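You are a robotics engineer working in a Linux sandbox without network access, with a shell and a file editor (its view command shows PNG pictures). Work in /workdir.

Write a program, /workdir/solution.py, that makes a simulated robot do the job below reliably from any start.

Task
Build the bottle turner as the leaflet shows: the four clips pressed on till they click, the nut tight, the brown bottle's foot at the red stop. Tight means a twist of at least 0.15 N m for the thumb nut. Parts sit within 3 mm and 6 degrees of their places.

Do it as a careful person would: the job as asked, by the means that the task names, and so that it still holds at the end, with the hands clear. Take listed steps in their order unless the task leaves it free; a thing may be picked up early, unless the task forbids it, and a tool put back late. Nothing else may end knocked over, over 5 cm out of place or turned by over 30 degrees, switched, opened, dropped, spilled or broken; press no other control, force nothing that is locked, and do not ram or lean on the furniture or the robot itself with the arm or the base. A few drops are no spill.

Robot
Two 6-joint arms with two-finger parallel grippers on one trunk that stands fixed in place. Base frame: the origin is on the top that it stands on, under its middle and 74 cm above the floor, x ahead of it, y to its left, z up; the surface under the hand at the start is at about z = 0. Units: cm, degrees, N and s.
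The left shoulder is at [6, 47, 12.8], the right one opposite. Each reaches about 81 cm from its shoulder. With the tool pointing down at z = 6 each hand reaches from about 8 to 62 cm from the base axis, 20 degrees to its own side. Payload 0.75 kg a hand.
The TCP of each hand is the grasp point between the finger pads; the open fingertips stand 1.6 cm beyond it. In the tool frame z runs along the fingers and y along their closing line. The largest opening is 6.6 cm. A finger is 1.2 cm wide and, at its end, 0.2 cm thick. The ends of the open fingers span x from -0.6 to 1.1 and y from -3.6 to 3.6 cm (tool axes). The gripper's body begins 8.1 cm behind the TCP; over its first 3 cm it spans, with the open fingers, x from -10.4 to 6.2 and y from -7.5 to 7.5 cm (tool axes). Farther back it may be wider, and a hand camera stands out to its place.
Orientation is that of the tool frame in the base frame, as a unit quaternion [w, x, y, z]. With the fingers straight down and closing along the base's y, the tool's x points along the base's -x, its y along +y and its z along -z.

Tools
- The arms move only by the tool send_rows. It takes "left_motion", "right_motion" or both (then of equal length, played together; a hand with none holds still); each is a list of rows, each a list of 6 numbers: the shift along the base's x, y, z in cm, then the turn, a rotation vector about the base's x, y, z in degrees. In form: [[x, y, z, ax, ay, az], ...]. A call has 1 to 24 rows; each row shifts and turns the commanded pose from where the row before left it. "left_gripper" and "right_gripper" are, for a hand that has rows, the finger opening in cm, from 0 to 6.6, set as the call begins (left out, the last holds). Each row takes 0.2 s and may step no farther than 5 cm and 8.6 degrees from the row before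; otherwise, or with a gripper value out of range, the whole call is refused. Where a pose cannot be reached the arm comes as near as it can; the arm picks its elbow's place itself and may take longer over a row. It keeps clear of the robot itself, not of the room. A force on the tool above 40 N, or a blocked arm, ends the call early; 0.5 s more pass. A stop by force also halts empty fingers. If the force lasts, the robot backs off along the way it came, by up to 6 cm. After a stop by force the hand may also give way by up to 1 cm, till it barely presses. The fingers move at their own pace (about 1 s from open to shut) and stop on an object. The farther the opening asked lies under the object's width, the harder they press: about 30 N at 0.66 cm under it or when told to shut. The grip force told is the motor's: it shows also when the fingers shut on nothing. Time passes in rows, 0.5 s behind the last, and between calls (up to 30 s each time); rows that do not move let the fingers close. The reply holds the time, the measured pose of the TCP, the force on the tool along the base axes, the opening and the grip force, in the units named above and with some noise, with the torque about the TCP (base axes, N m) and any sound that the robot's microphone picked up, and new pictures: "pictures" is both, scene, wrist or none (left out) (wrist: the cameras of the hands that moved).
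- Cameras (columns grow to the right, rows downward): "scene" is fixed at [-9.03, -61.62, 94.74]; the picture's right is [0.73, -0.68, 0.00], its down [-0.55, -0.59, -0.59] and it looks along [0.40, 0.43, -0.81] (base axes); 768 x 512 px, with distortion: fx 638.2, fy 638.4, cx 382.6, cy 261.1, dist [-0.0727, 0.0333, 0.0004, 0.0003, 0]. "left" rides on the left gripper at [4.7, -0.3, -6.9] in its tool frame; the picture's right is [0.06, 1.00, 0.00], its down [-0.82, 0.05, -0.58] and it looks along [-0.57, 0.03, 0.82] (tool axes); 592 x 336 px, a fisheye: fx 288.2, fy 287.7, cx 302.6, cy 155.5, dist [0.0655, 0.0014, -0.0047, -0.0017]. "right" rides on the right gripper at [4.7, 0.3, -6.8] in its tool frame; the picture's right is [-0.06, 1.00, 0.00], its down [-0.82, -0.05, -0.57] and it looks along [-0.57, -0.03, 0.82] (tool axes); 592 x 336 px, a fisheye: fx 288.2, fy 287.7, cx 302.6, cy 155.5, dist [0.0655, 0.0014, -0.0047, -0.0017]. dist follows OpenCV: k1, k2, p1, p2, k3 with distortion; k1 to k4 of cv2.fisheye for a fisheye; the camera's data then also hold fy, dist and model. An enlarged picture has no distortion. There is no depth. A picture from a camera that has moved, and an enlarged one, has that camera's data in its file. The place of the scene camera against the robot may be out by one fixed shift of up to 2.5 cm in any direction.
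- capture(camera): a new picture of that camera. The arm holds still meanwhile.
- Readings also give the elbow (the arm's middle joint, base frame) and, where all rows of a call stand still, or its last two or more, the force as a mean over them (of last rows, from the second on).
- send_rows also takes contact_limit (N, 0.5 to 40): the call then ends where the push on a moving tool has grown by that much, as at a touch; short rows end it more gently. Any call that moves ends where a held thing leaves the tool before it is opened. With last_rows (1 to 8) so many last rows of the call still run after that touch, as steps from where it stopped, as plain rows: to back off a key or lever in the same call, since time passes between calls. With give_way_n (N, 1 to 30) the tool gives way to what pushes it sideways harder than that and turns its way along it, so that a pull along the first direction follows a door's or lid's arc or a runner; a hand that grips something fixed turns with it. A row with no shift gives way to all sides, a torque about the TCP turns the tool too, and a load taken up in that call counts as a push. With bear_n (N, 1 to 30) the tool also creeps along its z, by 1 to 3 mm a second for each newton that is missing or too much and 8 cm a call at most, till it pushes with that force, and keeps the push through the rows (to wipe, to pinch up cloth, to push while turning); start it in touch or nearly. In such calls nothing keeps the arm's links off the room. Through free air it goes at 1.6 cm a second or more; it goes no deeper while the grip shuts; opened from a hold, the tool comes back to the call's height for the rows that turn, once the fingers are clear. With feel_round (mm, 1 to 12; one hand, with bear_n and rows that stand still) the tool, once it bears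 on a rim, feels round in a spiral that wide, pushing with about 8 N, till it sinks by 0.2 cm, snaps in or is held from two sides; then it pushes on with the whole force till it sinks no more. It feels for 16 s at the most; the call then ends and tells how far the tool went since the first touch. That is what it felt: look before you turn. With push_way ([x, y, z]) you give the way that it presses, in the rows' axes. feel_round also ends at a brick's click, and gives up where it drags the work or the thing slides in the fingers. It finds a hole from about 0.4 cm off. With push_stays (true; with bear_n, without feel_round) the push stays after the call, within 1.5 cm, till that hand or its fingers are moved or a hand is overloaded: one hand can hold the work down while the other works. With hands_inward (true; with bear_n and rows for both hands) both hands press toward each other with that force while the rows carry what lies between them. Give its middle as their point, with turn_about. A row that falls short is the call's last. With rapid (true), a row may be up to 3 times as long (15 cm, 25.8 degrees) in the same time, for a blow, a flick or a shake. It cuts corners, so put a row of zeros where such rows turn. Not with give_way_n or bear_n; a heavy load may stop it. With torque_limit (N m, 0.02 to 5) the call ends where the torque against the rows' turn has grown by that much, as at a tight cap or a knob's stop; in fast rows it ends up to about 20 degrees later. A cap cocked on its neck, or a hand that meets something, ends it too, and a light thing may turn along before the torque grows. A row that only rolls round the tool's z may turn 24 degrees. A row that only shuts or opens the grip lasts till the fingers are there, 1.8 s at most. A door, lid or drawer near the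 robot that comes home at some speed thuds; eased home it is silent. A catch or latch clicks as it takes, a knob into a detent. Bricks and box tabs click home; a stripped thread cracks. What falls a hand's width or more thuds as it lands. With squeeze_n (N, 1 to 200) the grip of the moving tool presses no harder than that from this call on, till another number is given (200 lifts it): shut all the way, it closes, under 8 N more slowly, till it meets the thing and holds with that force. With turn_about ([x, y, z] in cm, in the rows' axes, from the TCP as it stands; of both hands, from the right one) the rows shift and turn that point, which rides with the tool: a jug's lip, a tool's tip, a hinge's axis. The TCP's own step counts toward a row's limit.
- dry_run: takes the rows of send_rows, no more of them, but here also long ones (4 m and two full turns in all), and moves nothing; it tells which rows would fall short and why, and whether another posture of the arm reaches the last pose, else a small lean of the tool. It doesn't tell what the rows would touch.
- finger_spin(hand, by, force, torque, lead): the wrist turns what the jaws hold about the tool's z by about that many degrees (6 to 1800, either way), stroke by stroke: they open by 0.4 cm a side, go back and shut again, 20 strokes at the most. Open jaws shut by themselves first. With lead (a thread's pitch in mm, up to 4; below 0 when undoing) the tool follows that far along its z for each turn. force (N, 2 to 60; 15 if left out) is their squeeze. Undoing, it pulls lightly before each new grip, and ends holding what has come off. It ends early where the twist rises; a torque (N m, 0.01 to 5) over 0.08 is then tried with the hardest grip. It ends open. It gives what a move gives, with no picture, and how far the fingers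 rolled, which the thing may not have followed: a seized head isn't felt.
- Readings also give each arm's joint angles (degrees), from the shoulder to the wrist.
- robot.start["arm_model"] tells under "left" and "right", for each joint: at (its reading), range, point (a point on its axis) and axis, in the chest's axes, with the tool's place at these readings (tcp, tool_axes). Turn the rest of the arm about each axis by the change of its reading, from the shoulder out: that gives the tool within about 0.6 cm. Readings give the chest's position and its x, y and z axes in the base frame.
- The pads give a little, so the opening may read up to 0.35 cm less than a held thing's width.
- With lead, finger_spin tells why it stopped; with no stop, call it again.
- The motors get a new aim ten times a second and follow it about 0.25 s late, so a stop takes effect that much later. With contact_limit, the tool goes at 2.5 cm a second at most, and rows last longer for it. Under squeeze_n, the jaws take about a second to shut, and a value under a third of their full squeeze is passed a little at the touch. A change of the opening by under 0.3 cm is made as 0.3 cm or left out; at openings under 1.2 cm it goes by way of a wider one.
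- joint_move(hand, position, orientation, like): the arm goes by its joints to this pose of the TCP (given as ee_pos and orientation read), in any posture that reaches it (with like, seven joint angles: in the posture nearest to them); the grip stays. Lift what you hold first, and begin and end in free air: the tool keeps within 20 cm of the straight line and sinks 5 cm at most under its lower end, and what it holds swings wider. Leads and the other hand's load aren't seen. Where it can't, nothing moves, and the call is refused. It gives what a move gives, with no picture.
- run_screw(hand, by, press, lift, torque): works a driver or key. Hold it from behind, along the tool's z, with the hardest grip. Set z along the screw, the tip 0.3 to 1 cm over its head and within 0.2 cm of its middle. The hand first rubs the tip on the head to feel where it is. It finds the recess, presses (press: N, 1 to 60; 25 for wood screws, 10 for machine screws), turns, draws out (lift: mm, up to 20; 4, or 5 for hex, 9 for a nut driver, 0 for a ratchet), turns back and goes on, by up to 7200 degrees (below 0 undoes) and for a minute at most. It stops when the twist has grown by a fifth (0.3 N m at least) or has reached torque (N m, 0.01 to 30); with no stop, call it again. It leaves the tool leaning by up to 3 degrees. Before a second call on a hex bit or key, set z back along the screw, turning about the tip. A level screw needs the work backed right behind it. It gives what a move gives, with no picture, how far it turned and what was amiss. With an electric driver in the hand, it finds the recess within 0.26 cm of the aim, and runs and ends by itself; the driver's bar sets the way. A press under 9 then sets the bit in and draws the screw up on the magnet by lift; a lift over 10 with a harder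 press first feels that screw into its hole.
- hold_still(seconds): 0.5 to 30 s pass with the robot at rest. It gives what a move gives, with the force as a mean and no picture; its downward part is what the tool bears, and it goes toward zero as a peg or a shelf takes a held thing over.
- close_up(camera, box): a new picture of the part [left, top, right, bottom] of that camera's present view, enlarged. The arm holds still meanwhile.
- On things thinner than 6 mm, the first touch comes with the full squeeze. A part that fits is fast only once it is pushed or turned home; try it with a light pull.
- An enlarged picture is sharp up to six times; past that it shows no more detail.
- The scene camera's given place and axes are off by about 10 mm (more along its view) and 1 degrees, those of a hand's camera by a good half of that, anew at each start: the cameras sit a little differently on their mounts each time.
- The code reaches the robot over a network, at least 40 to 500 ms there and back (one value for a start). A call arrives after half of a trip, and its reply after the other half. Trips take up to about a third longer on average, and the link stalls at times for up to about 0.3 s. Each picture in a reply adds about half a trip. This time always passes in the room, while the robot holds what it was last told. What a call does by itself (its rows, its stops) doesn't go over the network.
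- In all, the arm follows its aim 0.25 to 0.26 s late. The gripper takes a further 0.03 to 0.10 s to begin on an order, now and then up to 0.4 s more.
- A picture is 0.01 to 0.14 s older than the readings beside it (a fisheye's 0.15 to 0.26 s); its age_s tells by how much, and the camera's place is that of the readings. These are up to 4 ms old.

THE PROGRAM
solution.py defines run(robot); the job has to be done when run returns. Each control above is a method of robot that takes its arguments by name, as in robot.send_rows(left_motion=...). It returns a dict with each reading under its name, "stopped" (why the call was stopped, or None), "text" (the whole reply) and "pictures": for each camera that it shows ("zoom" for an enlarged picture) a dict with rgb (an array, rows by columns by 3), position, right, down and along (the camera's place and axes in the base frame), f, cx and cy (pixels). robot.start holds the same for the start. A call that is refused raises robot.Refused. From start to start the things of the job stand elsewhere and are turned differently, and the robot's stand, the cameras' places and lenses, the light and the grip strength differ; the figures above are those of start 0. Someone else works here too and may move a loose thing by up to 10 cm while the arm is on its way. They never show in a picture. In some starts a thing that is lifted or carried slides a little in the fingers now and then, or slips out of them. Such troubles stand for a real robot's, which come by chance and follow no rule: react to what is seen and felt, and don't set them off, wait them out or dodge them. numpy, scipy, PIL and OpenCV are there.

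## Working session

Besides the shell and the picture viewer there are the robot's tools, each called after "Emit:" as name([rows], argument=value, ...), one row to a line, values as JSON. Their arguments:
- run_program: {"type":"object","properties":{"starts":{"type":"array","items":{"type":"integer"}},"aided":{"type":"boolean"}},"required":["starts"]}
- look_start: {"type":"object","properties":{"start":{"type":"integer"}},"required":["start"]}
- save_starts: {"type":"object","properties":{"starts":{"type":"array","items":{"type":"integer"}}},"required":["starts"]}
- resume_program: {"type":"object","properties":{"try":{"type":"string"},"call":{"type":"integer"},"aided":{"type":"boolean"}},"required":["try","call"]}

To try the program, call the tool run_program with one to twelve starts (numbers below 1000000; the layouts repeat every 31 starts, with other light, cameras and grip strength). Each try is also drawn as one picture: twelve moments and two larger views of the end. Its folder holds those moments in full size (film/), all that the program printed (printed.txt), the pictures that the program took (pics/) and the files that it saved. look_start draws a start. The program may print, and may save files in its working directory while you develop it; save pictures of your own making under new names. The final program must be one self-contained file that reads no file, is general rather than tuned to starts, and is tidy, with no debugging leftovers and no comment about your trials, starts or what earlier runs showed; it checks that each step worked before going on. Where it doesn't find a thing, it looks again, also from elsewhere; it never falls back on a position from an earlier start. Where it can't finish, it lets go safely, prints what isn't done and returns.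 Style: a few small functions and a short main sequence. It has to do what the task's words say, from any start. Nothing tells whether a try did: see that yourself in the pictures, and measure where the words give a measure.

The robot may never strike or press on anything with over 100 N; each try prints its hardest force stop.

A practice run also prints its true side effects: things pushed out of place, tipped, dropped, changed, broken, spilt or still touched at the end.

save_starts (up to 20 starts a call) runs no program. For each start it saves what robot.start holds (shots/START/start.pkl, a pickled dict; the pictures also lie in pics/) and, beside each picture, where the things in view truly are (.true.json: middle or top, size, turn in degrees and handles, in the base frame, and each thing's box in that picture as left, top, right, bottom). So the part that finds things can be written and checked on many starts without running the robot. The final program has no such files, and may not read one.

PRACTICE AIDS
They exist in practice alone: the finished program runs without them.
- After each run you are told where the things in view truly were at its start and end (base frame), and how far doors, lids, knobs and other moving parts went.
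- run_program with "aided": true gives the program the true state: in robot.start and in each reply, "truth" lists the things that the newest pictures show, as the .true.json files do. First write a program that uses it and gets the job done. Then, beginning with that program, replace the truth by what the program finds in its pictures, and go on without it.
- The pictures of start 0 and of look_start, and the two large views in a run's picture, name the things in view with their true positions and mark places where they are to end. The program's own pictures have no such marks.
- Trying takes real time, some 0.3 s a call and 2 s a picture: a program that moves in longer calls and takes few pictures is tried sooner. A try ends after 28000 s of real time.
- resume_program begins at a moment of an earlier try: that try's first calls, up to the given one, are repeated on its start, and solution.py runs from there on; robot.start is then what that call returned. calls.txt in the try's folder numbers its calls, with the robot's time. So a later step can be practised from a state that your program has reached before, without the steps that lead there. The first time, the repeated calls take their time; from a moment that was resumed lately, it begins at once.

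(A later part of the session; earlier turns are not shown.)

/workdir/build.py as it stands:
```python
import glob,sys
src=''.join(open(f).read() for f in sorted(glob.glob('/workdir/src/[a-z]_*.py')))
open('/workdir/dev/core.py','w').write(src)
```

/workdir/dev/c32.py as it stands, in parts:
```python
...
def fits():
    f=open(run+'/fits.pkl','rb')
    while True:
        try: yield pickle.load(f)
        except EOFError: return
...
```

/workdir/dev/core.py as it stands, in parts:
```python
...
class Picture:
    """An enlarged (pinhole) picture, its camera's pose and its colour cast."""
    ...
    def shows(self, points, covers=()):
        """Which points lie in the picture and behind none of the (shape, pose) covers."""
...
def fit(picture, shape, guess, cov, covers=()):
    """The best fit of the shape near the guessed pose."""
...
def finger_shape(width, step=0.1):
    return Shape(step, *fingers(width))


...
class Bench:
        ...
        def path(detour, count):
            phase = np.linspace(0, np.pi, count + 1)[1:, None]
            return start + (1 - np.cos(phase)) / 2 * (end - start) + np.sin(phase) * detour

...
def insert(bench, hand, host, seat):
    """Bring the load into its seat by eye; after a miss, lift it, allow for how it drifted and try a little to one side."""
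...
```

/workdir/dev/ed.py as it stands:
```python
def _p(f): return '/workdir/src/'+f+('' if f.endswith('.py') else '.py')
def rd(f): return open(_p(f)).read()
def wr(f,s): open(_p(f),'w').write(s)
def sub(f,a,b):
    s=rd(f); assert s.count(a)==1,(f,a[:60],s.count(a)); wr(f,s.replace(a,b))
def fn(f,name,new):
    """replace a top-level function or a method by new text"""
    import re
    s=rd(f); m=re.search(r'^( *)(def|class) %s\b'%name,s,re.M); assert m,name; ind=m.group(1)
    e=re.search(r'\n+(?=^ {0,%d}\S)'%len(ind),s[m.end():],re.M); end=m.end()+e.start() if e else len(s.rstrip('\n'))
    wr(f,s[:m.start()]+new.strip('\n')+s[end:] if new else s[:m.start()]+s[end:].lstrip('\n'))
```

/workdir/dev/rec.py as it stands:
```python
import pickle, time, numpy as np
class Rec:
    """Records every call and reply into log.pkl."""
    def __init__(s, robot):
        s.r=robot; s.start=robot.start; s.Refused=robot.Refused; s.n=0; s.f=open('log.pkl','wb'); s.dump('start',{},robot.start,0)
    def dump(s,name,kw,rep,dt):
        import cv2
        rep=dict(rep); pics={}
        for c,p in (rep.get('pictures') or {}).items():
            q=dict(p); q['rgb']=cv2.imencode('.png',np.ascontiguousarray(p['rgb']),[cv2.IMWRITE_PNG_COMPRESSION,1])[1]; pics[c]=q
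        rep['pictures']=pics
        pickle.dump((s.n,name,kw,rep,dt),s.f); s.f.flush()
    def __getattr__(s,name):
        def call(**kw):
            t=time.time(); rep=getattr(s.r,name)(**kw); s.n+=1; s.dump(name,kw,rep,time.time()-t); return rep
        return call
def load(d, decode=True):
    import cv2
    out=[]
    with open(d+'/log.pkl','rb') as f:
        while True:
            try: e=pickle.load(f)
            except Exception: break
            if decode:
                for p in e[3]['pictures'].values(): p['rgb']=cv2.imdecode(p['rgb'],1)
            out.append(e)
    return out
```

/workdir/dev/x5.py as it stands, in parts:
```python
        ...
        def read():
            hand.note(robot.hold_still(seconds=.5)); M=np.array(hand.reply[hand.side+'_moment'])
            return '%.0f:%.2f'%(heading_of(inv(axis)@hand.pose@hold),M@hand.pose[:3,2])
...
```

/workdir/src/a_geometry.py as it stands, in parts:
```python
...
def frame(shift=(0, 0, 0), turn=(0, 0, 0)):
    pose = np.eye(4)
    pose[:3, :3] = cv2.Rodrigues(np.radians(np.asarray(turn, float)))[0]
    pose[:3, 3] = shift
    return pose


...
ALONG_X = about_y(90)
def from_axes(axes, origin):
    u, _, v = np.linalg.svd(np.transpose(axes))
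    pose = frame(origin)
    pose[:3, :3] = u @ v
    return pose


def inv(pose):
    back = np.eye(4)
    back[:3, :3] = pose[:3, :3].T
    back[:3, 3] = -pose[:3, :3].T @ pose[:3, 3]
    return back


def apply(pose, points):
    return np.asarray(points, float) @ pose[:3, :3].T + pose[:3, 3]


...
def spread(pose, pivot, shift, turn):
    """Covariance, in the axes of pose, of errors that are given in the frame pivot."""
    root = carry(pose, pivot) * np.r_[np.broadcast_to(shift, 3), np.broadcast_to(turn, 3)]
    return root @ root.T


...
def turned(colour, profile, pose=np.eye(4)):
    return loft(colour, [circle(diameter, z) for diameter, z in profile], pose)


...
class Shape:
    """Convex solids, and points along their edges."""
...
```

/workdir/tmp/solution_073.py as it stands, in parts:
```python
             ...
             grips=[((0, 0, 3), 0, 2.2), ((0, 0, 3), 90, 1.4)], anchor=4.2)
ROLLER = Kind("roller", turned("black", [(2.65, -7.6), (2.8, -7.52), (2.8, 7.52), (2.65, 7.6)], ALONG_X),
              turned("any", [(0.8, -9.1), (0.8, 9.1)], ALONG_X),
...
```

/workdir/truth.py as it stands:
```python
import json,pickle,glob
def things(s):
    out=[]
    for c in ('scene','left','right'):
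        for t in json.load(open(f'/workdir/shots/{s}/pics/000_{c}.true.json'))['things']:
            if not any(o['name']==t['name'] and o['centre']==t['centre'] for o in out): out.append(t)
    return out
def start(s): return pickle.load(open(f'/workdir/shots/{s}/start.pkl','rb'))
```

View /workdir/runs/073_start417/film.png

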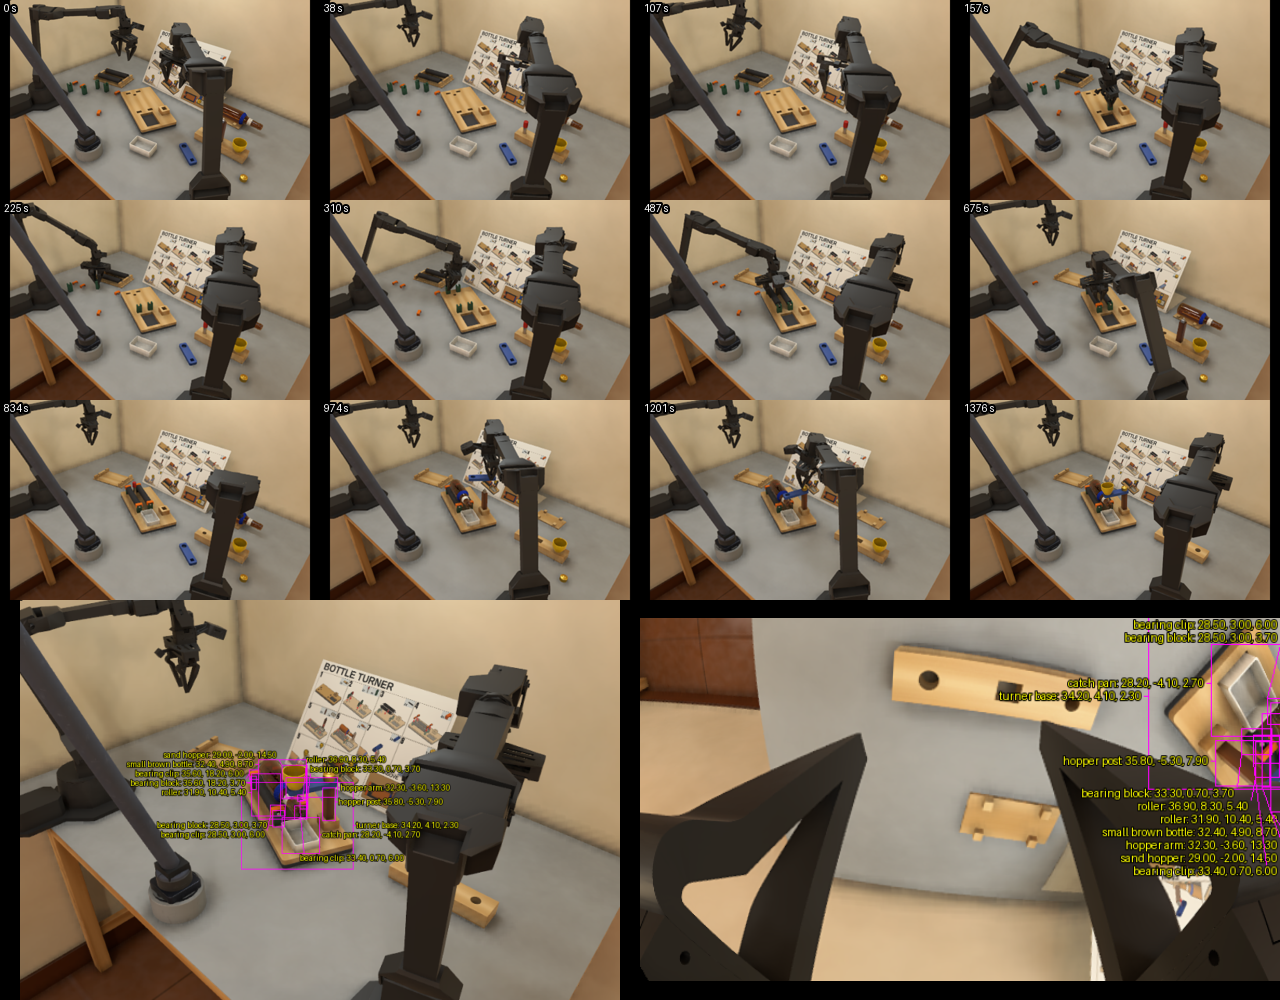

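```bash
cd /workdir/dev && cat > c33.py <<'E'
from aid import *
from rec import load
import glob,re
for run in sorted(glob.glob('../runs/'+sys.argv[1]+'_start*')):
    out=open(run+'/out.txt').read(); marks={int(m[1]):int(m[0]) for m in re.findall(r'== SAVED (\d+) (\d+)',out)}
    if 16 not in marks: continue
    rows=[]; base=None; t0=None; last=None
    for n,name,kw,rep,dt in load(run):
        T=rep.get('truth') or []
        b=[t for t in T if t['name']=='turner base']
        if b: base=frame([*b[0]['centre'][:2],0],[0,0,b[0]['yaw']])
        if rep.get('clock'): clock=rep['clock']
        if n<marks[15] or base is None: continue
        cur={}
        for t in T:
            c=apply(inv(base),t['centre'])
            if t['name'] in('bearing block','bearing clip') and abs(c[0]-3.4)<.6 and -5.2<c[1]<1.2: cur['A' if c[1]>-2 else 'B']=t['tilt']
            if t['name']=='small brown bottle' and t0 is None and abs(c[2]-8.65)<.12 and abs(c[1]+2)<.5: t0=clock
        if t0 is not None and len(cur)==2:
            k=(cur['A'],cur['B'])
            if k!=last: rows.append('%d[%d]:%d,%d'%(clock-t0,max(s for s in marks if marks[s]<=n),*k)); last=k
    print(run[-8:],' '.join(rows),'end %d'%(clock-(t0 or 0)))
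E
python3 c33.py 066; python3 c33.py 070; python3 c33.py 058
```

```text
start318 0[15]:2,3 174[16]:3,3 315[17]:4,3 417[17]:4,4 end 684
start319 0[15]:1,4 2[15]:0,4 32[15]:0,3 33[15]:0,1 34[15]:0,0 end 503
start320 0[15]:0,1 31[15]:1,0 32[15]:0,0 35[15]:1,2 101[16]:0,2 266[17]:0,3 335[17]:1,3 end 565
start322 0[15]:0,0 78[16]:0,1 83[16]:0,2 159[17]:0,3 223[17]:0,4 236[17]:1,4 282[17]:1,3 294[17]:2,3 313[17]:3,3 326[17]:4,2 end 457
start327 0[15]:0,1 158[17]:0,0 221[17]:1,0 350[17]:2,0 455[19]:3,0 end 483
start328 0[15]:1,0 1[15]:0,0 end 525
start330 0[15]:2,1 34[15]:4,2 36[15]:0,0 40[15]:0,1 111[16]:0,0 268[17]:1,0 417[17]:2,0 end 514
start332 0[15]:3,5 1[15]:3,1 2[15]:4,0 3[15]:4,1 38[15]:4,0 39[15]:0,0 40[15]:2,0 41[15]:1,0 42[15]:1,1 150[16]:1,2 284[17]:0,3 331[17]:0,4 393[17]:1,4 498[17]:2,4 end 620
start335 0[15]:2,2 224[17]:3,2 237[17]:3,3 294[17]:3,4 373[17]:4,4 end 534
start338 0[15]:1,0 34[15]:3,0 35[15]:2,0 36[15]:0,1 38[15]:0,0 39[15]:2,1 106[16]:1,1 191[17]:1,2 214[17]:0,2 228[17]:0,3 260[17]:0,4 320[17]:1,4 451[17]:2,4 end 535
start340 0[16]:0,0 195[17]:1,0 375[19]:2,0 end 389
start341 0[15]:1,0 2[15]:1,1 73[16]:0,1 82[16]:1,1 249[17]:2,0 312[17]:3,0 387[17]:4,0 449[17]:4,1 end 533
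start342 0[15]:2,2 131[17]:2,3 288[17]:3,3 end 446
start343 0[16]:0,1 2[16]:1,1 27[16]:1,0 74[17]:2,0 144[17]:3,0 235[17]:4,0 end 401
start344 0[15]:1,2 121[16]:1,1 290[17]:2,1 305[17]:2,0 333[17]:3,0 400[17]:4,0 532[19]:4,1 end 551
start345 0[15]:1,2 102[16]:2,2 111[16]:2,3 end 806
start346 0[15]:0,1 1[15]:0,0 end 530
start348 0[15]:0,2 74[16]:0,1 199[17]:1,1 312[17]:1,2 426[17]:1,3 end 503
start349 0[15]:2,0 130[17]:1,0 175[17]:2,0 288[17]:3,0 350[17]:4,0 431[18]:4,1 end 489
start411 0[15]:0,2 70[16]:0,1 190[17]:1,1 340[17]:2,1 399[17]:3,1 457[19]:3,0 end 470
start156 0[19]:0,0 239[21]:0,1 251[21]:1,1 312[21]:1,0 388[21]:2,0 end 485
start157 0[19]:1,2 181[21]:1,3 194[21]:0,3 282[21]:1,3 478[23]:2,3 end 497
start158 0[19]:3,3 1[19]:0,0 2[19]:2,1 35[19]:0,0 38[19]:2,0 126[20]:1,0 127[20]:1,1 219[21]:1,0 238[21]:2,0 327[21]:3,0 405[21]:4,0 483[23]:4,1 end 498
start159 0[19]:0,2 74[20]:0,1 113[21]:0,2 163[21]:0,3 236[21]:0,4 278[21]:1,4 end 449
start160 0[19]:0,5 1[19]:0,4 60[20]:0,3 61[20]:1,3 163[21]:1,2 184[21]:2,2 197[21]:2,1 210[21]:3,1 222[21]:3,0 224[21]:4,0 267[21]:4,1 391[21]:4,2 end 455
start161 0[19]:0,0 1[19]:1,1 35[19]:1,0 36[19]:0,0 41[19]:1,1 107[20]:1,0 136[20]:2,0 180[20]:3,0 219[20]:4,0 261[20]:4,1 437[21]:4,2 516[21]:3,2 526[21]:3,3 562[21]:4,3 end 634
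start162 0[19]:0,0 24[19]:4,0 25[19]:0,0 26[19]:2,0 27[19]:0,0 29[19]:1,1 256[21]:2,1 317[21]:3,1 431[21]:4,1 432[21]:3,1 433[21]:4,1 439[21]:3,1 444[21]:4,1 end 507
start163 0[19]:2,1 36[19]:5,0 37[19]:0,0 38[19]:1,0 39[19]:0,0 40[19]:1,0 42[19]:2,1 155[21]:3,1 244[21]:4,1 292[21]:4,2 354[21]:4,3 367[21]:3,3 399[21]:3,4 413[21]:4,4 end 506
start164 0[19]:1,0 1[19]:2,0 2[19]:4,0 3[19]:4,3 5[19]:3,1 85[20]:4,1 195[21]:4,2 250[21]:4,3 308[21]:4,4 end 541
start165 0[19]:0,0 1[19]:0,1 2[19]:0,0 181[21]:1,0 238[21]:1,1 375[21]:2,1 389[21]:2,0 end 466
start166 0[19]:1,1 59[20]:2,1 65[20]:2,0 122[21]:3,0 214[21]:4,0 279[21]:4,1 end 447
start167 0[19]:1,1 1[19]:0,0 2[19]:1,1 77[20]:1,0 129[21]:2,0 284[21]:3,0 391[21]:4,0 end 519
```

```bash
cd /workdir && head -3 runs/073_start418/calls.txt; cat runs/073_start418/printed.txt | head -20; grep -n "" runs/073_start418/calls.txt | sed -n '1,2p'; cat src/f_hand.py src/d_arm.py
```

```text
1 0.8 s joint_move
2 5.3 s send_rows
3 6.0 s joint_move
Setback: the clip can't be brought to its place as it is held.
Setback: the clip needs another grip.
Setback: the clip isn't where it was.
Setback: the hand was held up on its way.
1:1 0.8 s joint_move
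2:2 5.3 s send_rows


# ---------------------------------------------------------------- the hands and their cameras


WIDE, NEAR = [60, 0, 540, 336], [110, 0, 490, 336]  # parts of a hand camera's view
OPEN = 6.6
BODY = np.concatenate([np.stack(np.meshgrid(*(np.linspace(a, b, int((b - a) / 2.2) + 2) for a, b in spans)), -1).reshape(-1, 3)
                       for spans in [((-3.2, 3.2), (-8, 8), (-11.5, -7.6)), ((2.5, 6.7), (-1.7, 1.7), (-10.5, -7.4)),
                                     ((-13.5, -4), (-3.1, 3.1), (-15, -7.6)), ((-4.5, 4.5), (-3.5, 3.5), (-22, -13))]])
ELBOW = circle(14, 0)[::4]


@lru_cache(None)
def finger_shape(width, step=0.1):
    return Shape(step, *fingers(width))


def camera_pose(data):
    return from_axes([data["right"], data["down"], data["along"]], data["position"])


class Hand(Arm):
    """An arm with its gripper and camera; its poses are corrected by the joints' offsets."""

    def __init__(self, robot, side):
        super().__init__(robot, side)
        self.sign = 1 if side == "left" else -1
        self.offsets = np.zeros(6)
        self.told_mount = self.mount = inv(self.reading) @ camera_pose(robot.start["pictures"][side])
        self.cast = self.load = self.hold = self.held_width = None

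    @property
    def pose(self):
        return self.forward(self.joints + self.offsets)[2]

    def solve(self, pose):
        return self.inverse(pose, 13) - self.offsets

    def send(self, rows, **options):
        super().send(rows, **options)
        if self.load and self.width < self.held_width - 1:
            thing, self.load = self.load, None
            print("LOST", thing.kind.name, (self.pose @ self.hold)[:3, 3], self.reply["stopped"], self.heard)
            thing.pose = self.pose @ self.hold
            thing.lose()
            raise Setback(f"the {thing.kind.name} slipped out of the fingers")

    def strain(self, joints):
        """A cost that grows near the joints' limits and the arm's singular postures."""
        low, high = np.maximum(self.limits[0], [-175, -175, 14, -175, 8, -175]), self.limits[1]
        room = np.minimum(joints - low, high - joints)
        if room.min() < 2:
            return np.inf
        nearness = np.clip(1 - room / [25, 15, 30, 25, 25, 25], 0, 1)
        return np.sum(nearness ** 2) + (max(27 - joints[2], 0) / 6) ** 2 + (joints[5] / 400) ** 2

    def points(self, joints, width):
        """Points on the hand, under the forearm and round the elbow."""
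        elbow, wrist, tool = self.forward(joints + self.offsets)
        forearm = np.linspace(elbow[:3, 3], wrist[:3, 3], 12) - [0, 0, 4]
        return np.r_[apply(tool, np.r_[finger_shape(round(width, 1), 0.7).points, BODY]), forearm, elbow[:3, 3] + ELBOW]

    def look(self, pose=None):
        """A wide picture, or a narrower one if this pose lies well within it and no big load fills it."""
        near = (pose is not None and unit((inv(self.pose @ self.mount) @ pose)[:3, 3])[2] > 0.88
                and not (self.load and self.width > 4))
        reply = self.robot.close_up(camera=self.side, box=NEAR if near else WIDE)
        self.listen(reply)
        data = reply["pictures"]["zoom"]
        self.joints = self.inverse(camera_pose(data) @ inv(self.told_mount))
        if self.cast is None:
            self.cast = colour_cast(data)
            self.find_mount(Picture(data, self.mount, self.cast))
        picture = Picture(data, self.pose @ self.mount, self.cast)
        picture.fingers = [(finger_shape(round(self.width, 1)), self.pose)]
        if self.load:
            picture.fingers.append((self.load.kind.shape, self.sight_load(picture)))
        return picture

    def find_mount(self, picture):
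        """Measure where the camera sits against the open fingers."""
        cov = spread(np.eye(4), self.mount, (0.35, 0.35, 0.5), 0.6)
        found = max((fit(picture, finger_shape(OPEN), frame(self.mount[:3, 2] * depth), cov)
                     for depth in (-1.8, -0.9, 0, 0.9, 1.8)), key=lambda each: each.score)
        found = fit(picture, finger_shape(OPEN), found.pose, cov)
        if found.share > 0.7:
            self.mount = inv(found.pose) @ self.mount

    def sight_load(self, picture):
        """Measure how the load sits in the fingers; it may have slid down or turned."""
        def attempt(drop, slide, shift, turn):
            guess = moved(self.pose @ self.hold @ frame((slide, 0, 0)), (0, 0, -drop))
            cov = spread(guess, self.pose @ frame(PAD), (shift, 0.08, shift), (1, turn, 1.5))
            return fit(picture, self.load.kind.shape, guess, cov, picture.fingers)

        found = attempt(0, 0, 0.15, 2)
        drops = (0.3, 1.1, 1.9, 2.7) if self.load.kind.shape.high[2] > 4 else (0.3,)
        slid = max((attempt(*start, 0.4, 8) for start in product(drops, self.load.kind.slides)), key=lambda each: each.score)
        print("held %.2f %.2f %d" % (found.score, slid.score, found.seen), gap(self.hold, inv(self.pose) @ found.pose), gap(found.pose, slid.pose) if slid.score > found.score + 0.03 else "")
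        self.load.pose = (slid if slid.score > found.score + 0.07 else found).pose
        self.hold = inv(self.pose) @ self.load.pose
        return self.load.pose

    def grip(self, width):
        self.send(np.zeros((2, 6)), squeeze_n=200, width=width)

    def grab(self, width, within):
        """Shut the fingers; gives whether they now squeeze something of this width."""
        self.grip(0)
        return abs(self.width + 0.1 - width) < within and self.reply[self.side + "_finger_force"] > 10

    def glide(self, pose, step=1.0, **options):
        """Go to a pose in a straight line."""
        start, way = self.pose, gap(self.pose, pose)
        count = int(max(np.linalg.norm(way[:3]) / step, np.linalg.norm(way[3:]) / 4)) + 1
        parts = np.minimum(np.arange(1, count + 2) / count, 1)
        self.follow([self.solve(moved(start, part * way[:3], part * way[3:])) for part in parts], **options)

    def settle(self, pose, within, point=PAD, upright=0.6):
        """Go to a pose, and correct it till this point of the tool stands at its place; upright weighs the height."""
        for k in range(4):
            miss = apply(pose, point) - apply(self.pose, point)
            if np.linalg.norm(miss * [1, 1, upright]) < within and abs(gap(self.pose, pose)[3:]).max() < 1:
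                break
            self.glide(pose)
            if self.reply["stopped"] or k > 0 and np.linalg.norm(gap(self.pose, pose)[:3]) > 0.8:
                raise Setback("the hand was held up on its way")
        print("  settle", k, apply(pose, point) - apply(self.pose, point))


# ---------------------------------------------------------------- the arms


GIVE = np.array([0.8, 0.24, 0.23, 1.4, 1.5, 3])  # how many degrees each joint gives under 1 N m
PAD = np.array([0.28, 0, 1.1])  # the point near the fingertips that grips


class Setback(Exception):
    """Something went wrong that a new look and a new try may mend."""


def pointing(place, heading=0, lean=0):
    """A tool pose that points down, then leans its wrist back from the heading, toward its camera."""
    return frame(place) @ about_z(heading) @ about_y(180 - lean)


def drag(joints):
    """By how many degrees each joint sags under its command, and by how many friction holds it back."""
    _, upper, elbow, twist, bend, _ = np.radians(joints)
    fore = upper + elbow
    weight = 0.92 * np.sin(upper) + 0.6 * np.sin(fore)
    sag = [0, 1.3 * weight, 0.37 * np.sin(fore), -0.5 * np.sin(twist) * np.sin(bend) * np.sin(fore),
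           0.6 * (np.cos(twist) * np.cos(bend) * np.sin(fore) + np.sin(bend) * np.cos(fore)), 0]
    return np.array(sag), np.array([0.18, 0.5 + 0.55 * abs(weight), 0.45, 0.2, 0.2, 0.2])


class Arm:
    """One arm's kinematics, and moves that allow for the friction and sag of its joints."""

    def __init__(self, robot, side):
        self.robot, self.side = robot, side
        model = robot.start["arm_model"][side]
        chain = np.array([model["point"][k] for k in (1, 3, 5)] + [model["tcp"]])
        self.shoulder = chain[0] + robot.start["chest position"]
        self.links = np.linalg.norm(np.diff(chain, axis=0), axis=1)
        self.heard = ""
        self.note(robot.start)
        self.limits = np.delete(model["range"], 2, 0).T
        self.limits[:, 1:3] += self.joints[1:3] - np.array(model["at"])[[1, 3]]
        self.command, self.command_known = moved(self.reading, (0, 0, 1)), False
        self.lag = np.zeros((6, 2))  # what drag() misses: a part that is steady and one that goes with the direction
        self.doubt = np.tile(np.diag([0.15, 0.1]) ** 2, (6, 1, 1))

    def forward(self, joints):
        """The poses of the elbow, the wrist and the tool."""
        waist, shoulder, elbow, twist, bend, roll = joints
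        upper, fore, hand = (frame((0, 0, length)) for length in self.links)
        at_elbow = frame(self.shoulder) @ about_z(waist) @ about_y(shoulder) @ upper @ about_y(elbow)
        return at_elbow, at_elbow @ fore, at_elbow @ fore @ about_z(twist) @ about_y(bend) @ about_z(roll) @ hand

    def inverse(self, pose, straightest=0):
        """Joint angles for a tool pose; beyond its reach the elbow is left at its straightest."""
        upper, fore, hand = self.links
        wrist = pose[:3, 3] - hand * pose[:3, 2] - self.shoulder
        elbow = np.arccos(np.clip((wrist @ wrist - upper ** 2 - fore ** 2) / (2 * upper * fore),
                                  -1, np.cos(np.radians(straightest))))
        shoulder = (np.arctan2(np.hypot(*wrist[:2]), wrist[2])
                    - np.arctan2(fore * np.sin(elbow), upper + fore * np.cos(elbow)))
        waist, shoulder, elbow = np.degrees([np.arctan2(wrist[1], wrist[0]), shoulder, elbow])
        rest = (about_z(waist) @ about_y(shoulder + elbow)).T @ pose
        return np.r_[waist, shoulder, elbow, np.degrees([np.arctan2(rest[1, 2], rest[0, 2]),
                                                         np.arccos(np.clip(rest[2, 2], -1, 1)),
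                                                         np.arctan2(rest[2, 1], -rest[2, 0])])]

    def note(self, reply):
        self.reply = reply
        self.reading = frame(reply[self.side + "_ee_pos"])
        self.reading[:3, :3] = Rotation.from_quat(np.roll(reply[self.side + "_orientation"], -1)).as_matrix()
        self.joints = self.inverse(self.reading)
        self.width = reply[self.side + "_gripper_width"]
        self.listen(reply)

    def listen(self, reply):
        self.heard += " ".join(line for line in reply["text"].splitlines() if "heard" in line)

    def slack(self):
        """The command that holds the arm where it is."""
        return self.forward(self.joints - drag(self.joints)[0])[2]

    def yielding(self, joints, push):
        """How far the joints give when the fingertips bear down with this force."""
        heights = [apply(self.forward(joints + step)[2], PAD)[2] for step in np.eye(7, 6) * 0.01]
        return GIVE * push * np.degrees(heights[6] - np.array(heights[:6]))

    def send(self, rows, width=None, **options):
        if width is not None:
            options[self.side + "_gripper"] = float(width)
        for first in range(0, len(rows), 24):
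            motion = np.round(rows[first:first + 24], 3).tolist()
            self.note(self.robot.send_rows(**{self.side + "_motion": motion}, **options))
            for row in motion:
                self.command = moved(self.command, row[:3], row[3:])
            if self.reply["stopped"]:
                self.command, self.command_known = self.slack(), False
                return

    def pin_command(self):
        """In free air, make the commanded pose a known one again."""
        pose = self.slack()
        orientation = np.roll(Rotation.from_matrix(pose[:3, :3]).as_quat(), 1)
        with suppress(self.robot.Refused):
            self.note(self.robot.joint_move(hand=self.side, position=pose[:3, 3].tolist(), orientation=orientation.tolist(),
                                            like=self.reply[self.side + "_joint angles"]))
            self.command, self.command_known = pose, True

    def follow(self, path, free=True, push=0, **options):
        """Go through joint angles, each commanded ahead by the lag expected for its direction; end with a short push down."""
        aims, rows, command, last, way = [], [], self.command, self.joints, np.zeros(6)
        travel = abs(path[-1] - self.joints).max()
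        self.lag[:, 0] *= 0.6 if travel > 20 else 1
        for joints in path:
            way, last = np.where(abs(joints - last) > 0.04, np.sign(joints - last), way), joints
            sag, friction = drag(joints)
            aims.append(joints - sag + self.lag[:, 0] + way * (friction + self.lag[:, 1]))
        if push:
            aims[-1:] = aims[-1] + np.outer([1, 1, 1, 1, 0.5], self.yielding(last, push))
        for aim in aims:
            step = gap(command, self.forward(aim)[2])
            count = int(max(np.linalg.norm(step[:3]) / 4.9, np.linalg.norm(step[3:]) / 8.5)) + 1
            rows += [step / count] * count
            command = moved(command, step[:3], step[3:])
        self.send(rows, **options)
        self.doubt += np.diag([0.08 + 0.003 * min(travel, 30), 0.01]) ** 2
        if free and self.command_known and not self.reply["stopped"]:
            self.learn(way, (last - self.joints).clip(-1, 1))

    def learn(self, way, short):
        for k in np.flatnonzero(way):
            mix = np.array([1, way[k]])
            gain = self.doubt[k] @ mix / (mix @ self.doubt[k] @ mix + 0.1 ** 2)
            self.lag[k] = (self.lag[k] + gain * short[k]).clip(-0.8, 0.8)
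            self.doubt[k] -= np.outer(gain, mix @ self.doubt[k])
```

```bash
cd /workdir && cat dev/c25.py | head -30; cat >> dev/ends.py <<'E'
    if len(sys.argv)>2: print('    ',' '.join('%s%s'%(n,(d*10).round(1).tolist()) for n,d,_ in O if n in sys.argv[2:]))
E
python3 dev/ends.py tmp/end073.txt roll arm | grep "^  "; cd dev; python3 c25.py 066 2>&1 | tail -30
```

```text
"""end offsets from the last truth, unrounded in the base frame"""
from aid import *
from rec import load
import sys
from drive import NOM
rows={}
for run in sorted(sum((glob.glob('../runs/%s_start*'%b) for b in sys.argv[1:]),[])):
    if 'Not done' in open(run+'/out.txt').read(): continue
    T=[e[3]['truth'] for e in load(run) if isinstance(e[3],dict) and e[3].get('truth')][-1]
    b=[t for t in T if t['name']=='turner base'][0]
    P={}
    for t in T: P.setdefault(t['name'],[]).append(t)
    # the base's yaw from all that stands in it
    def offs(yaw):
        B=frame([*b['centre'][:2],0],[0,0,yaw]); return {k:[(min((apply(inv(B),t['centre'])-n for n in NOM[k]),key=np.linalg.norm)*10,t) for t in v] for k,v in P.items() if k in NOM}
    yaw=min(b['yaw']+np.linspace(-.5,.5,11),key=lambda y:sum(d[1]**2 for k in('stop peg','catch pan') for d,t in offs(y).get(k,[]))+(np.mean([d[1] for d,t in offs(y)['bearing block'] if apply(inv(frame([*b['centre'][:2],0],[0,0,y])),t['centre'])[0]<0] or [0]))**2*2)
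    O=offs(yaw)
    for k,v in O.items():
        for d,t in v: rows.setdefault(k,[]).append(d)
    for d,c in O['bearing clip']:
        e,bl=min(O['bearing block'],key=lambda x:np.linalg.norm(np.subtract(x[1]['centre'],c['centre'])))
        rows.setdefault('clip-block t0' if bl['tilt']<1 else 'clip-block tilted',[]).append(d-e)
        if bl['tilt']>=4: rows.setdefault('clip t4',[]).append(abs(d))
    if 'sand hopper' in O and 'hopper arm' in O: rows.setdefault('hopper-arm',[]).append(O['sand hopper'][0][0]-O['hopper arm'][0][0])
for k,v in rows.items(): v=np.array(v); print('%-20s %3d'%(k,len(v)),v.mean(0),v.std(0),'>3: %.2f'%np.mean(np.linalg.norm(v,axis=1)>3))
     roll[1.3, 2.0, 0.0] roll[0.7, -1.1, 0.0] arm[-0.4, -2.1, -1.0]
     roll[1.2, 1.2, 0.0] roll[2.0, -1.1, 0.0] arm[0.2, -1.3, 0.0]
     roll[-1.1, 1.9, 0.0] roll[0.8, -1.4, 0.0] arm[-0.1, -1.3, 0.0]
     roll[0.5, 1.6, 0.0] roll[1.7, -0.9, 0.0] arm[0.0, -1.5, -1.0]
     roll[-1.6, 1.2, 0.0] roll[1.0, -0.9, 0.0] arm[-0.0, -2.0, -1.0]
     roll[0.3, 1.2, 0.0] roll[2.4, -1.0, 0.0] arm[-0.4, -0.7, -1.0]
     roll[0.7, 1.0, 0.0] roll[2.5, -0.7, 0.0] arm[-0.0, -1.7, -1.0]
     roll[-0.3, 1.8, 0.0] roll[0.2, -1.2, 0.0] arm[-0.1, -1.0, -1.0]
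     roll[0.9, 1.6, 0.0] roll[2.4, -1.4, 0.0] arm[-0.1, -0.8, 0.0]
     roll[0.5, 1.9, 0.0] roll[0.9, -0.5, 0.0] arm[0.5, -2.0, -1.0]
     roll[1.5, 1.3, 0.0] roll[1.2, -1.0, 0.0] arm[-0.2, -1.5, -1.0]
     roll[0.7, 1.6, 0.0] roll[1.1, -0.6, 0.0] arm[-0.4, -1.7, -1.0]
bearing block         44 [-0.02 -0.1   0.18] [0.41 0.75 0.39] >3: 0.00
roller                22 [ 0.77 -0.18 -0.  ] [0.79 1.55 0.  ] >3: 0.00
small brown bottle    11 [ 0.27 -0.07 -0.05] [0.68 0.38 0.5 ] >3: 0.00
stop peg              11 [-0.21 -0.14 -0.  ] [0.54 0.31 0.  ] >3: 0.00
hopper post           11 [ 0.02 -1.12 -0.  ] [0.46 0.57 0.  ] >3: 0.00
hopper arm            11 [ 0.06 -2.19 -1.  ] [0.29 0.36 0.  ] >3: 0.00
sand hopper           11 [-0.43 -2.12 -1.  ] [0.58 0.61 0.  ] >3: 0.18
catch pan             11 [-0.19 -0.28 -0.  ] [0.69 0.62 0.  ] >3: 0.00
bearing clip          33 [-0.04  0.08 -0.29] [0.44 1.6  0.41] >3: 0.12
clip-block tilted     14 [-0.08  0.11 -0.5 ] [0.38 1.43 0.  ] >3: 0.00
clip t4                6 [0.54 2.68 0.5 ] [0.25 0.52 0.  ] >3: 0.50
clip-block t0         19 [ 0.   0.  -0.5] [0. 0. 0.] >3: 0.00
hopper-arm            11 [-0.49  0.07  0.  ] [0.53 0.47 0.  ] >3: 0.00
```

```bash
cd /workdir/dev && cat > c34.py <<'E'
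from aid import *
from rec import load
import glob,re
S={}
for run in sorted(sum((glob.glob('../runs/%s_start*'%b) for b in sys.argv[1:]),[])):
    out=open(run+'/out.txt').read(); marks={int(m[1]):int(m[0]) for m in re.findall(r'== SAVED (\d+) (\d+)',out)}
    if 19 not in marks or 'Not done' in out: continue
    base=None; per={}
    for n,name,kw,rep,dt in load(run):
        T=rep.get('truth') or []
        b=[t for t in T if t['name']=='turner base']
        if b: base=frame([*b[0]['centre'][:2],0],[0,0,b[0]['yaw']])
        if n<marks[8] or base is None: continue
        step=max(s for s in marks if marks[s]<=n)
        for t in T:
            c=apply(inv(base),t['centre'])
            if t['name']=='roller' and abs(c[0]+5)<.6 and abs(c[2]-5.4)<.15: per.setdefault(('A' if c[1]>-2 else 'B',step),[]).append((c[0]+5)*10)
    line=run[-8:]
    for r in 'AB':
        line+=' | '+r
        for s in (8,9,10,11,12,13,14,15,16,17,19):
            v=per.get((r,s)); line+=' %4.1f'%np.median(v) if v else '    -'
            if v: S.setdefault((r,s),[]).append(np.median(v))
    print(line)
for r in 'AB': print(r,' '.join('%d:%.1f±%.1f'%(s,np.mean(v),np.std(v)) for (q,s),v in sorted(S.items()) if q==r))
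E
python3 c34.py 066 070
```

```text
start318 | A  0.8  0.8  0.8  0.8  0.8 -0.4 -0.4 -0.4 -1.1 -0.8 -0.8 | B  0.5  0.5 -0.4 -0.4  0.5  0.5  0.5  0.5 -0.1 -0.1 -0.1
start319 | A  0.1  0.1  0.1 -0.9 -0.9  0.1  0.1  0.1 -0.7 -0.7 -0.7 | B  1.2  1.2  0.2  0.2  1.2  1.2  1.2  1.2  1.2  1.0  1.0
start320 | A -0.1 -0.2 -0.2 -0.2 -0.2 -0.1 -0.1 -0.1 -0.2 -0.2 -0.2 | B  0.2  0.2 -0.8 -0.8  0.2  0.2  0.2  0.2  0.4  0.4  0.5
start322 | A  1.4  1.4  1.4  1.4  1.4  2.4  2.4  2.4  2.4  2.4  1.5 | B  1.0  1.0 -0.1 -0.1  0.9  0.9  0.9  0.9  0.8  0.7  0.7
start327 | A  2.0  2.0  2.0  2.0  2.0  2.0  2.0  2.0  2.0  2.0  2.0 | B  2.0  2.0  1.0  1.0  1.0  1.0  1.0  1.0  1.0  1.0  1.0
start328 | A  2.1  2.1  2.1  1.1  1.1  1.1  1.1  1.1  1.1  1.1  1.1 | B  2.2  2.2  0.9  0.9  1.3  1.3  1.3  1.3  0.9  0.9  1.9
start330 | A  1.5  1.5  1.5  1.5  1.5  1.5  1.5  1.5  1.4  1.3  1.3 | B  1.1  1.1  0.1  0.1  1.1  1.1  1.1  1.1  1.1  1.1  1.1
start332 | A  1.2  1.2  1.2  0.2  0.2  1.2  1.2  1.2  1.2  1.2  1.2 | B  1.4  1.4  0.4  0.4  1.4  1.4  1.4  1.4  1.3  1.3  1.3
start335 | A  1.1  1.1  1.1  0.6  0.6  2.0  2.0  2.0  1.5  1.5  1.0 | B  1.6  2.0  0.7  0.7 -0.6 -0.6 -0.6 -0.6 -0.6 -0.1 -1.0
start338 | A  1.2  1.2  1.2  1.2  1.2  0.2  0.2  0.2  0.2  0.2  0.2 | B  1.4  1.4  0.4  0.4  0.4  0.4  0.4  0.4  0.4  0.3  0.3
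start340 | A  2.6  2.6  2.6  1.6  1.6  0.6  0.6  0.6  0.6  1.5  1.5 | B  1.3  1.3  0.3  0.3  0.3  0.3  0.3  0.3  0.3  0.4  0.4
start341 | A  2.1  2.1  2.1  1.1  1.1  0.2  0.2  0.2 -0.1 -0.1 -0.4 | B  1.1  1.1  1.4  1.4  0.4  0.4  0.4  0.4  0.4  0.7  0.7
start342 | A  1.4  1.4  1.4 -0.7 -0.7  0.3  0.3  0.3  0.5  0.5  0.6 | B  1.2  1.2  1.2  1.2  1.2  1.2  1.2  1.2  0.9  0.9  0.9
start343 | A  2.1  2.1  2.1  1.1  1.1  1.1  1.1  1.1  1.1  0.5  0.5 | B  2.1  2.1  1.1  1.1  1.4  1.4  1.4  1.4  1.4  1.7  1.7
start344 | A  0.5  0.5  0.5 -0.5 -0.5 -0.3 -0.3 -0.3 -0.5 -0.7 -0.7 | B  0.3  0.3 -0.6 -0.6 -1.6 -1.6 -1.6 -1.6 -1.4 -1.4 -1.4
start346 | A  1.0  1.0  1.0  0.0  0.0  1.1  1.1  1.1  1.0  1.0  1.0 | B  0.5  0.5  0.5  0.5 -0.5 -0.5 -0.5 -0.5 -0.4 -0.4  0.6
start348 | A  1.4  1.4  1.4  0.4  0.4  0.4  0.4  0.4  0.4  0.4  0.6 | B  1.4  1.4  0.4  0.4  1.4  1.4  1.4  1.4  1.1  1.1  1.1
start349 | A  1.8  1.8  1.8  0.8  0.8  0.5  0.5  0.5 -0.2 -0.2  0.1 | B  2.7  1.8  1.5  1.5  1.5  1.5  1.5  1.5  2.1  2.1  2.1
start411 | A  2.1  2.1  2.1  1.8  1.8  1.8  1.8  1.8  1.8  2.1  2.1 | B  1.8  1.8  0.5  1.5  1.5  1.5  1.5  1.5  1.2  1.2  1.2
A 8:1.4±0.7 9:1.4±0.7 10:1.4±0.7 11:0.7±0.8 12:0.7±0.8 13:0.8±0.8 14:0.8±0.8 15:0.8±0.8 16:0.7±0.9 17:0.7±1.0 19:0.6±0.9
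B 8:1.3±0.6 9:1.3±0.6 10:0.5±0.6 11:0.5±0.7 12:0.7±0.8 13:0.7±0.8 14:0.7±0.8 15:0.7±0.8 16:0.6±0.8 17:0.7±0.8 19:0.7±0.9
```

```bash
cd /workdir/dev && cat > c35.py <<'E'
from aid import *
from rec import load
import glob,re
def shape(h,c,a): return Shape(0.3,turned("black", [(2.65, -h), (2.8, c-h), (2.8, h-c), (2.65, h)], ALONG_X),turned("any", [(0.8, -a), (0.8, a)], ALONG_X))
V={(h,a):shape(h,.08,a) for h,a in [(7.6,9.1),(7.5,9.1),(7.4,9.1),(7.5,9.0),(7.5,9.2),(7.5,8.9)]}
res={}
for run in sorted(glob.glob('../runs/066_start*'))[:8]:
    log={e[0]:e for e in load(run)}; out=open(run+'/out.txt').read(); marks={int(m[1]):int(m[0]) for m in re.findall(r'== SAVED (\d+) (\d+)',out)}
    if 9 not in marks: continue
    f=open(run+'/fits.pkl','rb'); F={}
    while True:
        try: r=pickle.load(f)
        except EOFError: break
        if r[1]=='roller' and marks[7]<r[0]<marks[9] and r[4]>F.get(r[0],[0]*5)[4]: F[r[0]]=r
    for n,r in F.items():
        key=[k for k in (n,n-1) if k in log and log[k][3].get('pictures') and 'zoom' in log[k][3]['pictures']][0]; rep=log[key][3]
        pic=Picture(rep['pictures']['zoom'],r[2],r[5]); side=log[key][2]['camera']
        last=[log[k][3] for k in range(key,0,-1) if k in log and side+'_gripper_width' in log[k][3]][0]; w=last[side+'_gripper_width']
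        cam=inv(r[3])@r[2]; ends=pic.shows(apply(r[3],[[-7.6,0,0],[7.6,0,0]]))
        held=w<3; tag=('held' if held else 'free',int(ends.sum()))
        tool=r[2]@inv(frame((4.7,0,-6.9))@from_axes([[0,1,0],[-.82,0,-.58],[-.57,0,.82]],(0,0,0)))
        cov=spread(r[3],r[3],(.2,.05,.05),(.1,.3,.3)); way=np.sign(cam[0,2])
        for k,s in V.items():
            g=fit(pic,s,r[3],cov,[(finger_shape(round(w,1)),tool)]); res.setdefault((tag,k),[]).append((g.score,way*(inv(r[3])@g.pose)[0,3]*10))
for k,v in sorted(res.items()): v=np.array(v); print(k,len(v),'score %.3f shift %.2f±%.2f'%(v[:,0].mean(),v[:,1].mean(),v[:,1].std()))
E
time python3 c35.py
```

```text
(('free', 1), (7.4, 9.1)) 40 score 0.951 shift 1.79±0.07
(('free', 1), (7.5, 8.9)) 40 score 0.959 shift 0.91±0.08
(('free', 1), (7.5, 9.0)) 40 score 0.961 shift 0.91±0.07
(('free', 1), (7.5, 9.1)) 40 score 0.958 shift 0.89±0.07
(('free', 1), (7.5, 9.2)) 40 score 0.952 shift 0.89±0.07
(('free', 1), (7.6, 9.1)) 40 score 0.962 shift 0.01±0.08
(('held', 1), (7.4, 9.1)) 66 score 0.893 shift 1.74±0.06
(('held', 1), (7.5, 8.9)) 66 score 0.894 shift 0.88±0.06
(('held', 1), (7.5, 9.0)) 66 score 0.894 shift 0.88±0.06
(('held', 1), (7.5, 9.1)) 66 score 0.894 shift 0.88±0.06
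(('held', 1), (7.5, 9.2)) 66 score 0.894 shift 0.88±0.06
(('held', 1), (7.6, 9.1)) 66 score 0.896 shift 0.01±0.06
real	0m44.469s
user	0m43.819s
sys	0m0.716s
```

```bash
cd /workdir/dev && cat > c36.py <<'E'
from aid import *
from rec import load
import glob,re
for run in sorted(glob.glob('../runs/066_start*')+glob.glob('../runs/070_start*')):
    out=open(run+'/out.txt').read(); marks={int(m[1]):int(m[0]) for m in re.findall(r'== SAVED (\d+) (\d+)',out)}
    if 9 not in marks: continue
    f=open(run+'/fits.pkl','rb'); F={}; B={}
    while True:
        try: r=pickle.load(f)
        except EOFError: break
        if marks[7]<r[0]<marks[9]:
            D=F if r[1]=='roller' else B if r[1] in('base','turner base') else None
            if D is not None and r[4]>D.get(r[0],[0]*5)[4]: D[r[0]]=r
    rows=[]
    for n in sorted(set(F)&set(B)):
        rel=inv(B[n][3])@F[n][3]; cam=inv(B[n][3])@F[n][2]
        if abs(rel[2,3]-5.4)<.15: rows.append('%s x%+.1f look%+.1f'%('A' if rel[1,3]>-2 else 'B',(rel[0,3]+5)*10,cam[0,2]))
    print(run[-8:],rows)
E
python3 c36.py; python3 - <<'E'
import sys; sys.path.insert(0,'/workdir')
from truth import things
print([t for t in things(0) if t['name']=='roller'][0])
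E
```

```text
start318 ['A x+0.4 look+0.6', 'A x+0.1 look+0.6', 'B x-0.2 look+0.6']
start319 ['A x+0.2 look+0.6', 'A x+0.3 look+0.6', 'B x+0.6 look+0.6']
start320 ['A x+0.2 look+0.6', 'A x+0.3 look+0.6', 'B x+0.0 look+0.6']
start322 ['A x+1.0 look+0.6', 'A x+1.0 look+0.6', 'B x+0.6 look+0.6']
start327 ['A x+1.4 look+0.6', 'A x+1.2 look+0.6', 'B x+1.0 look+0.6']
start328 ['A x+0.8 look+0.6', 'A x+0.5 look+0.6', 'B x+0.4 look+0.6']
start330 ['A x+0.7 look+0.6', 'A x+0.9 look+0.6', 'B x+0.8 look+0.6']
start332 ['A x+1.1 look+0.6', 'A x+1.0 look+0.6', 'B x+1.0 look+0.6']
start335 ['A x+0.2 look+0.6', 'A x+0.3 look+0.6', 'B x+1.0 look+0.6']
start338 ['A x+0.4 look+0.6', 'A x+0.4 look+0.6', 'B x+0.4 look+0.6']
start340 ['A x+1.0 look+0.6', 'A x+1.0 look+0.6', 'B x-0.1 look+0.6']
start341 ['A x+2.2 look+0.7', 'A x+1.7 look+0.8', 'B x+0.7 look+0.7']
start342 ['A x+0.2 look+0.6', 'A x-0.1 look+0.6', 'B x+0.4 look+0.6']
start343 ['A x+1.4 look+0.6', 'A x+1.0 look+0.6', 'B x+1.4 look+0.6']
start344 ['A x-0.2 look+0.6', 'A x-0.1 look+0.6', 'B x+0.2 look+0.7']
start345 ['A x+1.4 look+0.6', 'A x+1.4 look+0.6', 'B x+0.9 look+0.6']
start346 ['A x+0.2 look+0.7', 'A x+0.2 look+0.7', 'B x-0.2 look+0.7']
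start347 ['A x+1.5 look+0.7', 'A x+1.5 look+0.7']
start348 ['A x+0.9 look+0.7', 'A x+0.9 look+0.7', 'B x+0.6 look+0.8']
start349 ['A x+0.5 look+0.6', 'A x+0.8 look+0.6', 'B x+1.3 look+0.6']
start411 ['A x+1.2 look+0.6', 'A x+0.6 look+0.6', 'B x+0.9 look+0.6']
{'name': 'roller', 'centre': [41.4, 28.9, 2.3], 'size': [18.2, 2.8, 2.8], 'yaw': -85.0, 'tilt': 11, 'foot_top_z': [0.7, 3.9], 'box': [239, 124, 299, 169]}
```

```bash
cd /workdir && cp -r src tmp/src_073 && cd dev && python3 - <<'E'
from ed import *
sub('c_parts','[(2.65, -7.6), (2.8, -7.52), (2.8, 7.52), (2.65, 7.6)]','[(2.65, -7.5), (2.8, -7.42), (2.8, 7.42), (2.65, 7.5)]')
E
cd .. && python3 build.py && cat dev/aid.py | head -30 && head -30 dev/c26.py
```

```text
import sys; sys.path[:0]=['/workdir/dev','/workdir']
from rec import Rec
import core
from core import *
np.set_printoptions(precision=2,suppress=True,linewidth=220)
KINDS={'stop peg':PEG,'bearing block':BLOCK,'roller':ROLLER,'bearing clip':CLIP,'hopper post':POST,'catch pan':PAN,'small brown bottle':BOTTLE,'hopper arm':ARM,'sand hopper':HOPPER}
def tw(T): return gap(np.eye(4),T)
def setup(robot):
    sys.stdout=open('out.txt','w',buffering=1)
    return Rec(robot)
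def from_truth(bench,T):
    b=[t for t in T if t['name']=='turner base'][0]; B=frame([*b['centre'][:2],0],[0,0,b['yaw']]); C=bench.base.pose@inv(B); print('world shift',tw(C))
    for t in T:
        if t['name'] in KINDS: k=KINDS[t['name']]; bench.add(k,C@frame([*t['centre'][:2],0],[0,0,t['yaw']])@k.rests[0])
def of(bench,kind): return [t for t in bench.things if t.kind is kind]
def compare(bench,T):
    b=[t for t in T if t['name']=='turner base'][0]; B=frame([*b['centre'][:2],0],[0,0,b['yaw']]); C=bench.base.pose@inv(B); print('world shift',tw(C))
    for t in T:
        if t['name'] in KINDS:
            k=KINDS[t['name']]; G=C@frame([*t['centre'][:2],0],[0,0,t['yaw']])@k.rests[0]
            ds=[gap(G,th.pose) for th in of(bench,k) if th.pose is not None]; print('  ',t['name'],min(ds,key=lambda d:np.linalg.norm(d[:2]))[[0,1,5]] if ds else None)

import pickle,os,glob
ALL={k.name:k for k in vars(core).values() if isinstance(k,Kind)}; ALL.update({k.name+'/s':k.support for k in list(ALL.values()) if k.support})
NAME={id(k):n for n,k in ALL.items()}
def save(bench,robot,tag,extra=None):
    H=[{k:v for k,v in vars(h).items() if k not in('robot','reply','load')} for h in bench.hands]
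    for d,h in zip(H,bench.hands): d['load']=bench.things.index(h.load) if h.load else None
    T=[(NAME[id(t.kind)],{k:v for k,v in vars(t).items() if k!='kind'}) for t in bench.things]
    H[0]['wall']=bench.left_wall; pickle.dump((H,T,bench.things.index(bench.base),extra),open('state_%d.pkl'%robot.n,'wb')); print('== SAVED',robot.n,tag,bench.hands[0].reply['clock'],bench.hands[1].reply['clock'])
"""share of dropped poses for which a plan exists"""
from aid import *
from multiprocessing import Pool
import sys,collections
STEP={2:(BLOCK,lambda b:frame((3.4,.6,1.2))),6:(PEG,lambda b:frame((-11,-2,1.2))),7:(ROLLER,lambda b:frame((-5,.6,5.4))),9:(CLIP,lambda b:frame((-13.4,-4.6,5.4))),
 13:(PAN,lambda b:frame((10,-2,1.2))),14:(POST,lambda b:frame((7.8,5.5,1.2))),15:(BOTTLE,lambda b:frame((0,-2,8.65))),16:(ARM,lambda b:frame((7.8,5.5,13.4))),
 17:(NUT,lambda b:frame((7.8,5.5,14.5))),19:(HOPPER,lambda b:frame((7.8,-2,11.4)))}
def job(a):
    run,step,seed=a; rng=np.random.default_rng(seed)
    n=[l.split()[2] for l in open(run+'/out.txt') if 'SAVED' in l and l.split()[3]==str(step)][0]
    bench,_=restore(None,run+'/state_%s.pkl'%n); kind,seat=STEP[step]; goal=bench.base.pose@seat(bench)
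    things=[t for t in bench.loose(kind) if t.pose is not None]; th=things[rng.integers(len(things))]; p=th.pose[:2,3]
    rests=kind.rests[bool(kind.support):]
    for _ in range(500):
        k=rng.integers(len(rests)); h=heading_of(th.pose)+rng.normal()*12 if kind in(ROLLER,BOTTLE) else rng.uniform(0,360)
        P=frame((*(p+rng.normal(size=2)*(5 if kind.support else 3)),0),(0,0,h))@rests[k]; pts=apply(P,kind.shape.points[::3])
        if bench.clearances(pts,th)[1:].min()>-.05: break
    else: return None
    th.pose=P; th.fallen=True
    plan=bench.plan(th,P,goal,kind.grips); ok=bool(plan.hand) or bool(restage(bench,[th],goal,np.inf))
    near=min([(t.kind.shape.distance(apply(inv(t.pose),pts)).min(),t.kind.name) for t in bench.things if t.pose is not None and t is not th]+[(t.kind.support.shape.distance(apply(inv(t.home),pts)).min(),'sup '+t.kind.name) for t in bench.things if t.home is not None])
    return kind.name,k,ok,near,a
if __name__=='__main__':
    runs=[r for r in sorted(glob.glob('../runs/066_start*')) if '336' not in r]
    steps=[int(s) for s in sys.argv[2:]] or list(STEP)
    jobs=[(r,s,1000*i+j) for i,r in enumerate(runs) for s in steps for j in range(int(sys.argv[1]))]
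    R=[r for r in Pool(4).map(job,jobs,1) if r]
    C=collections.defaultdict(list)
    for name,k,ok,near,a in R: C[name,k].append((ok,near,a))
    for key,v in sorted(C.items()): print(key,'%d/%d'%(sum(x[0] for x in v),len(v)),['%s %.1f'%(x[1][1],x[1][0]) for x in v if not x[0]][:8])
```

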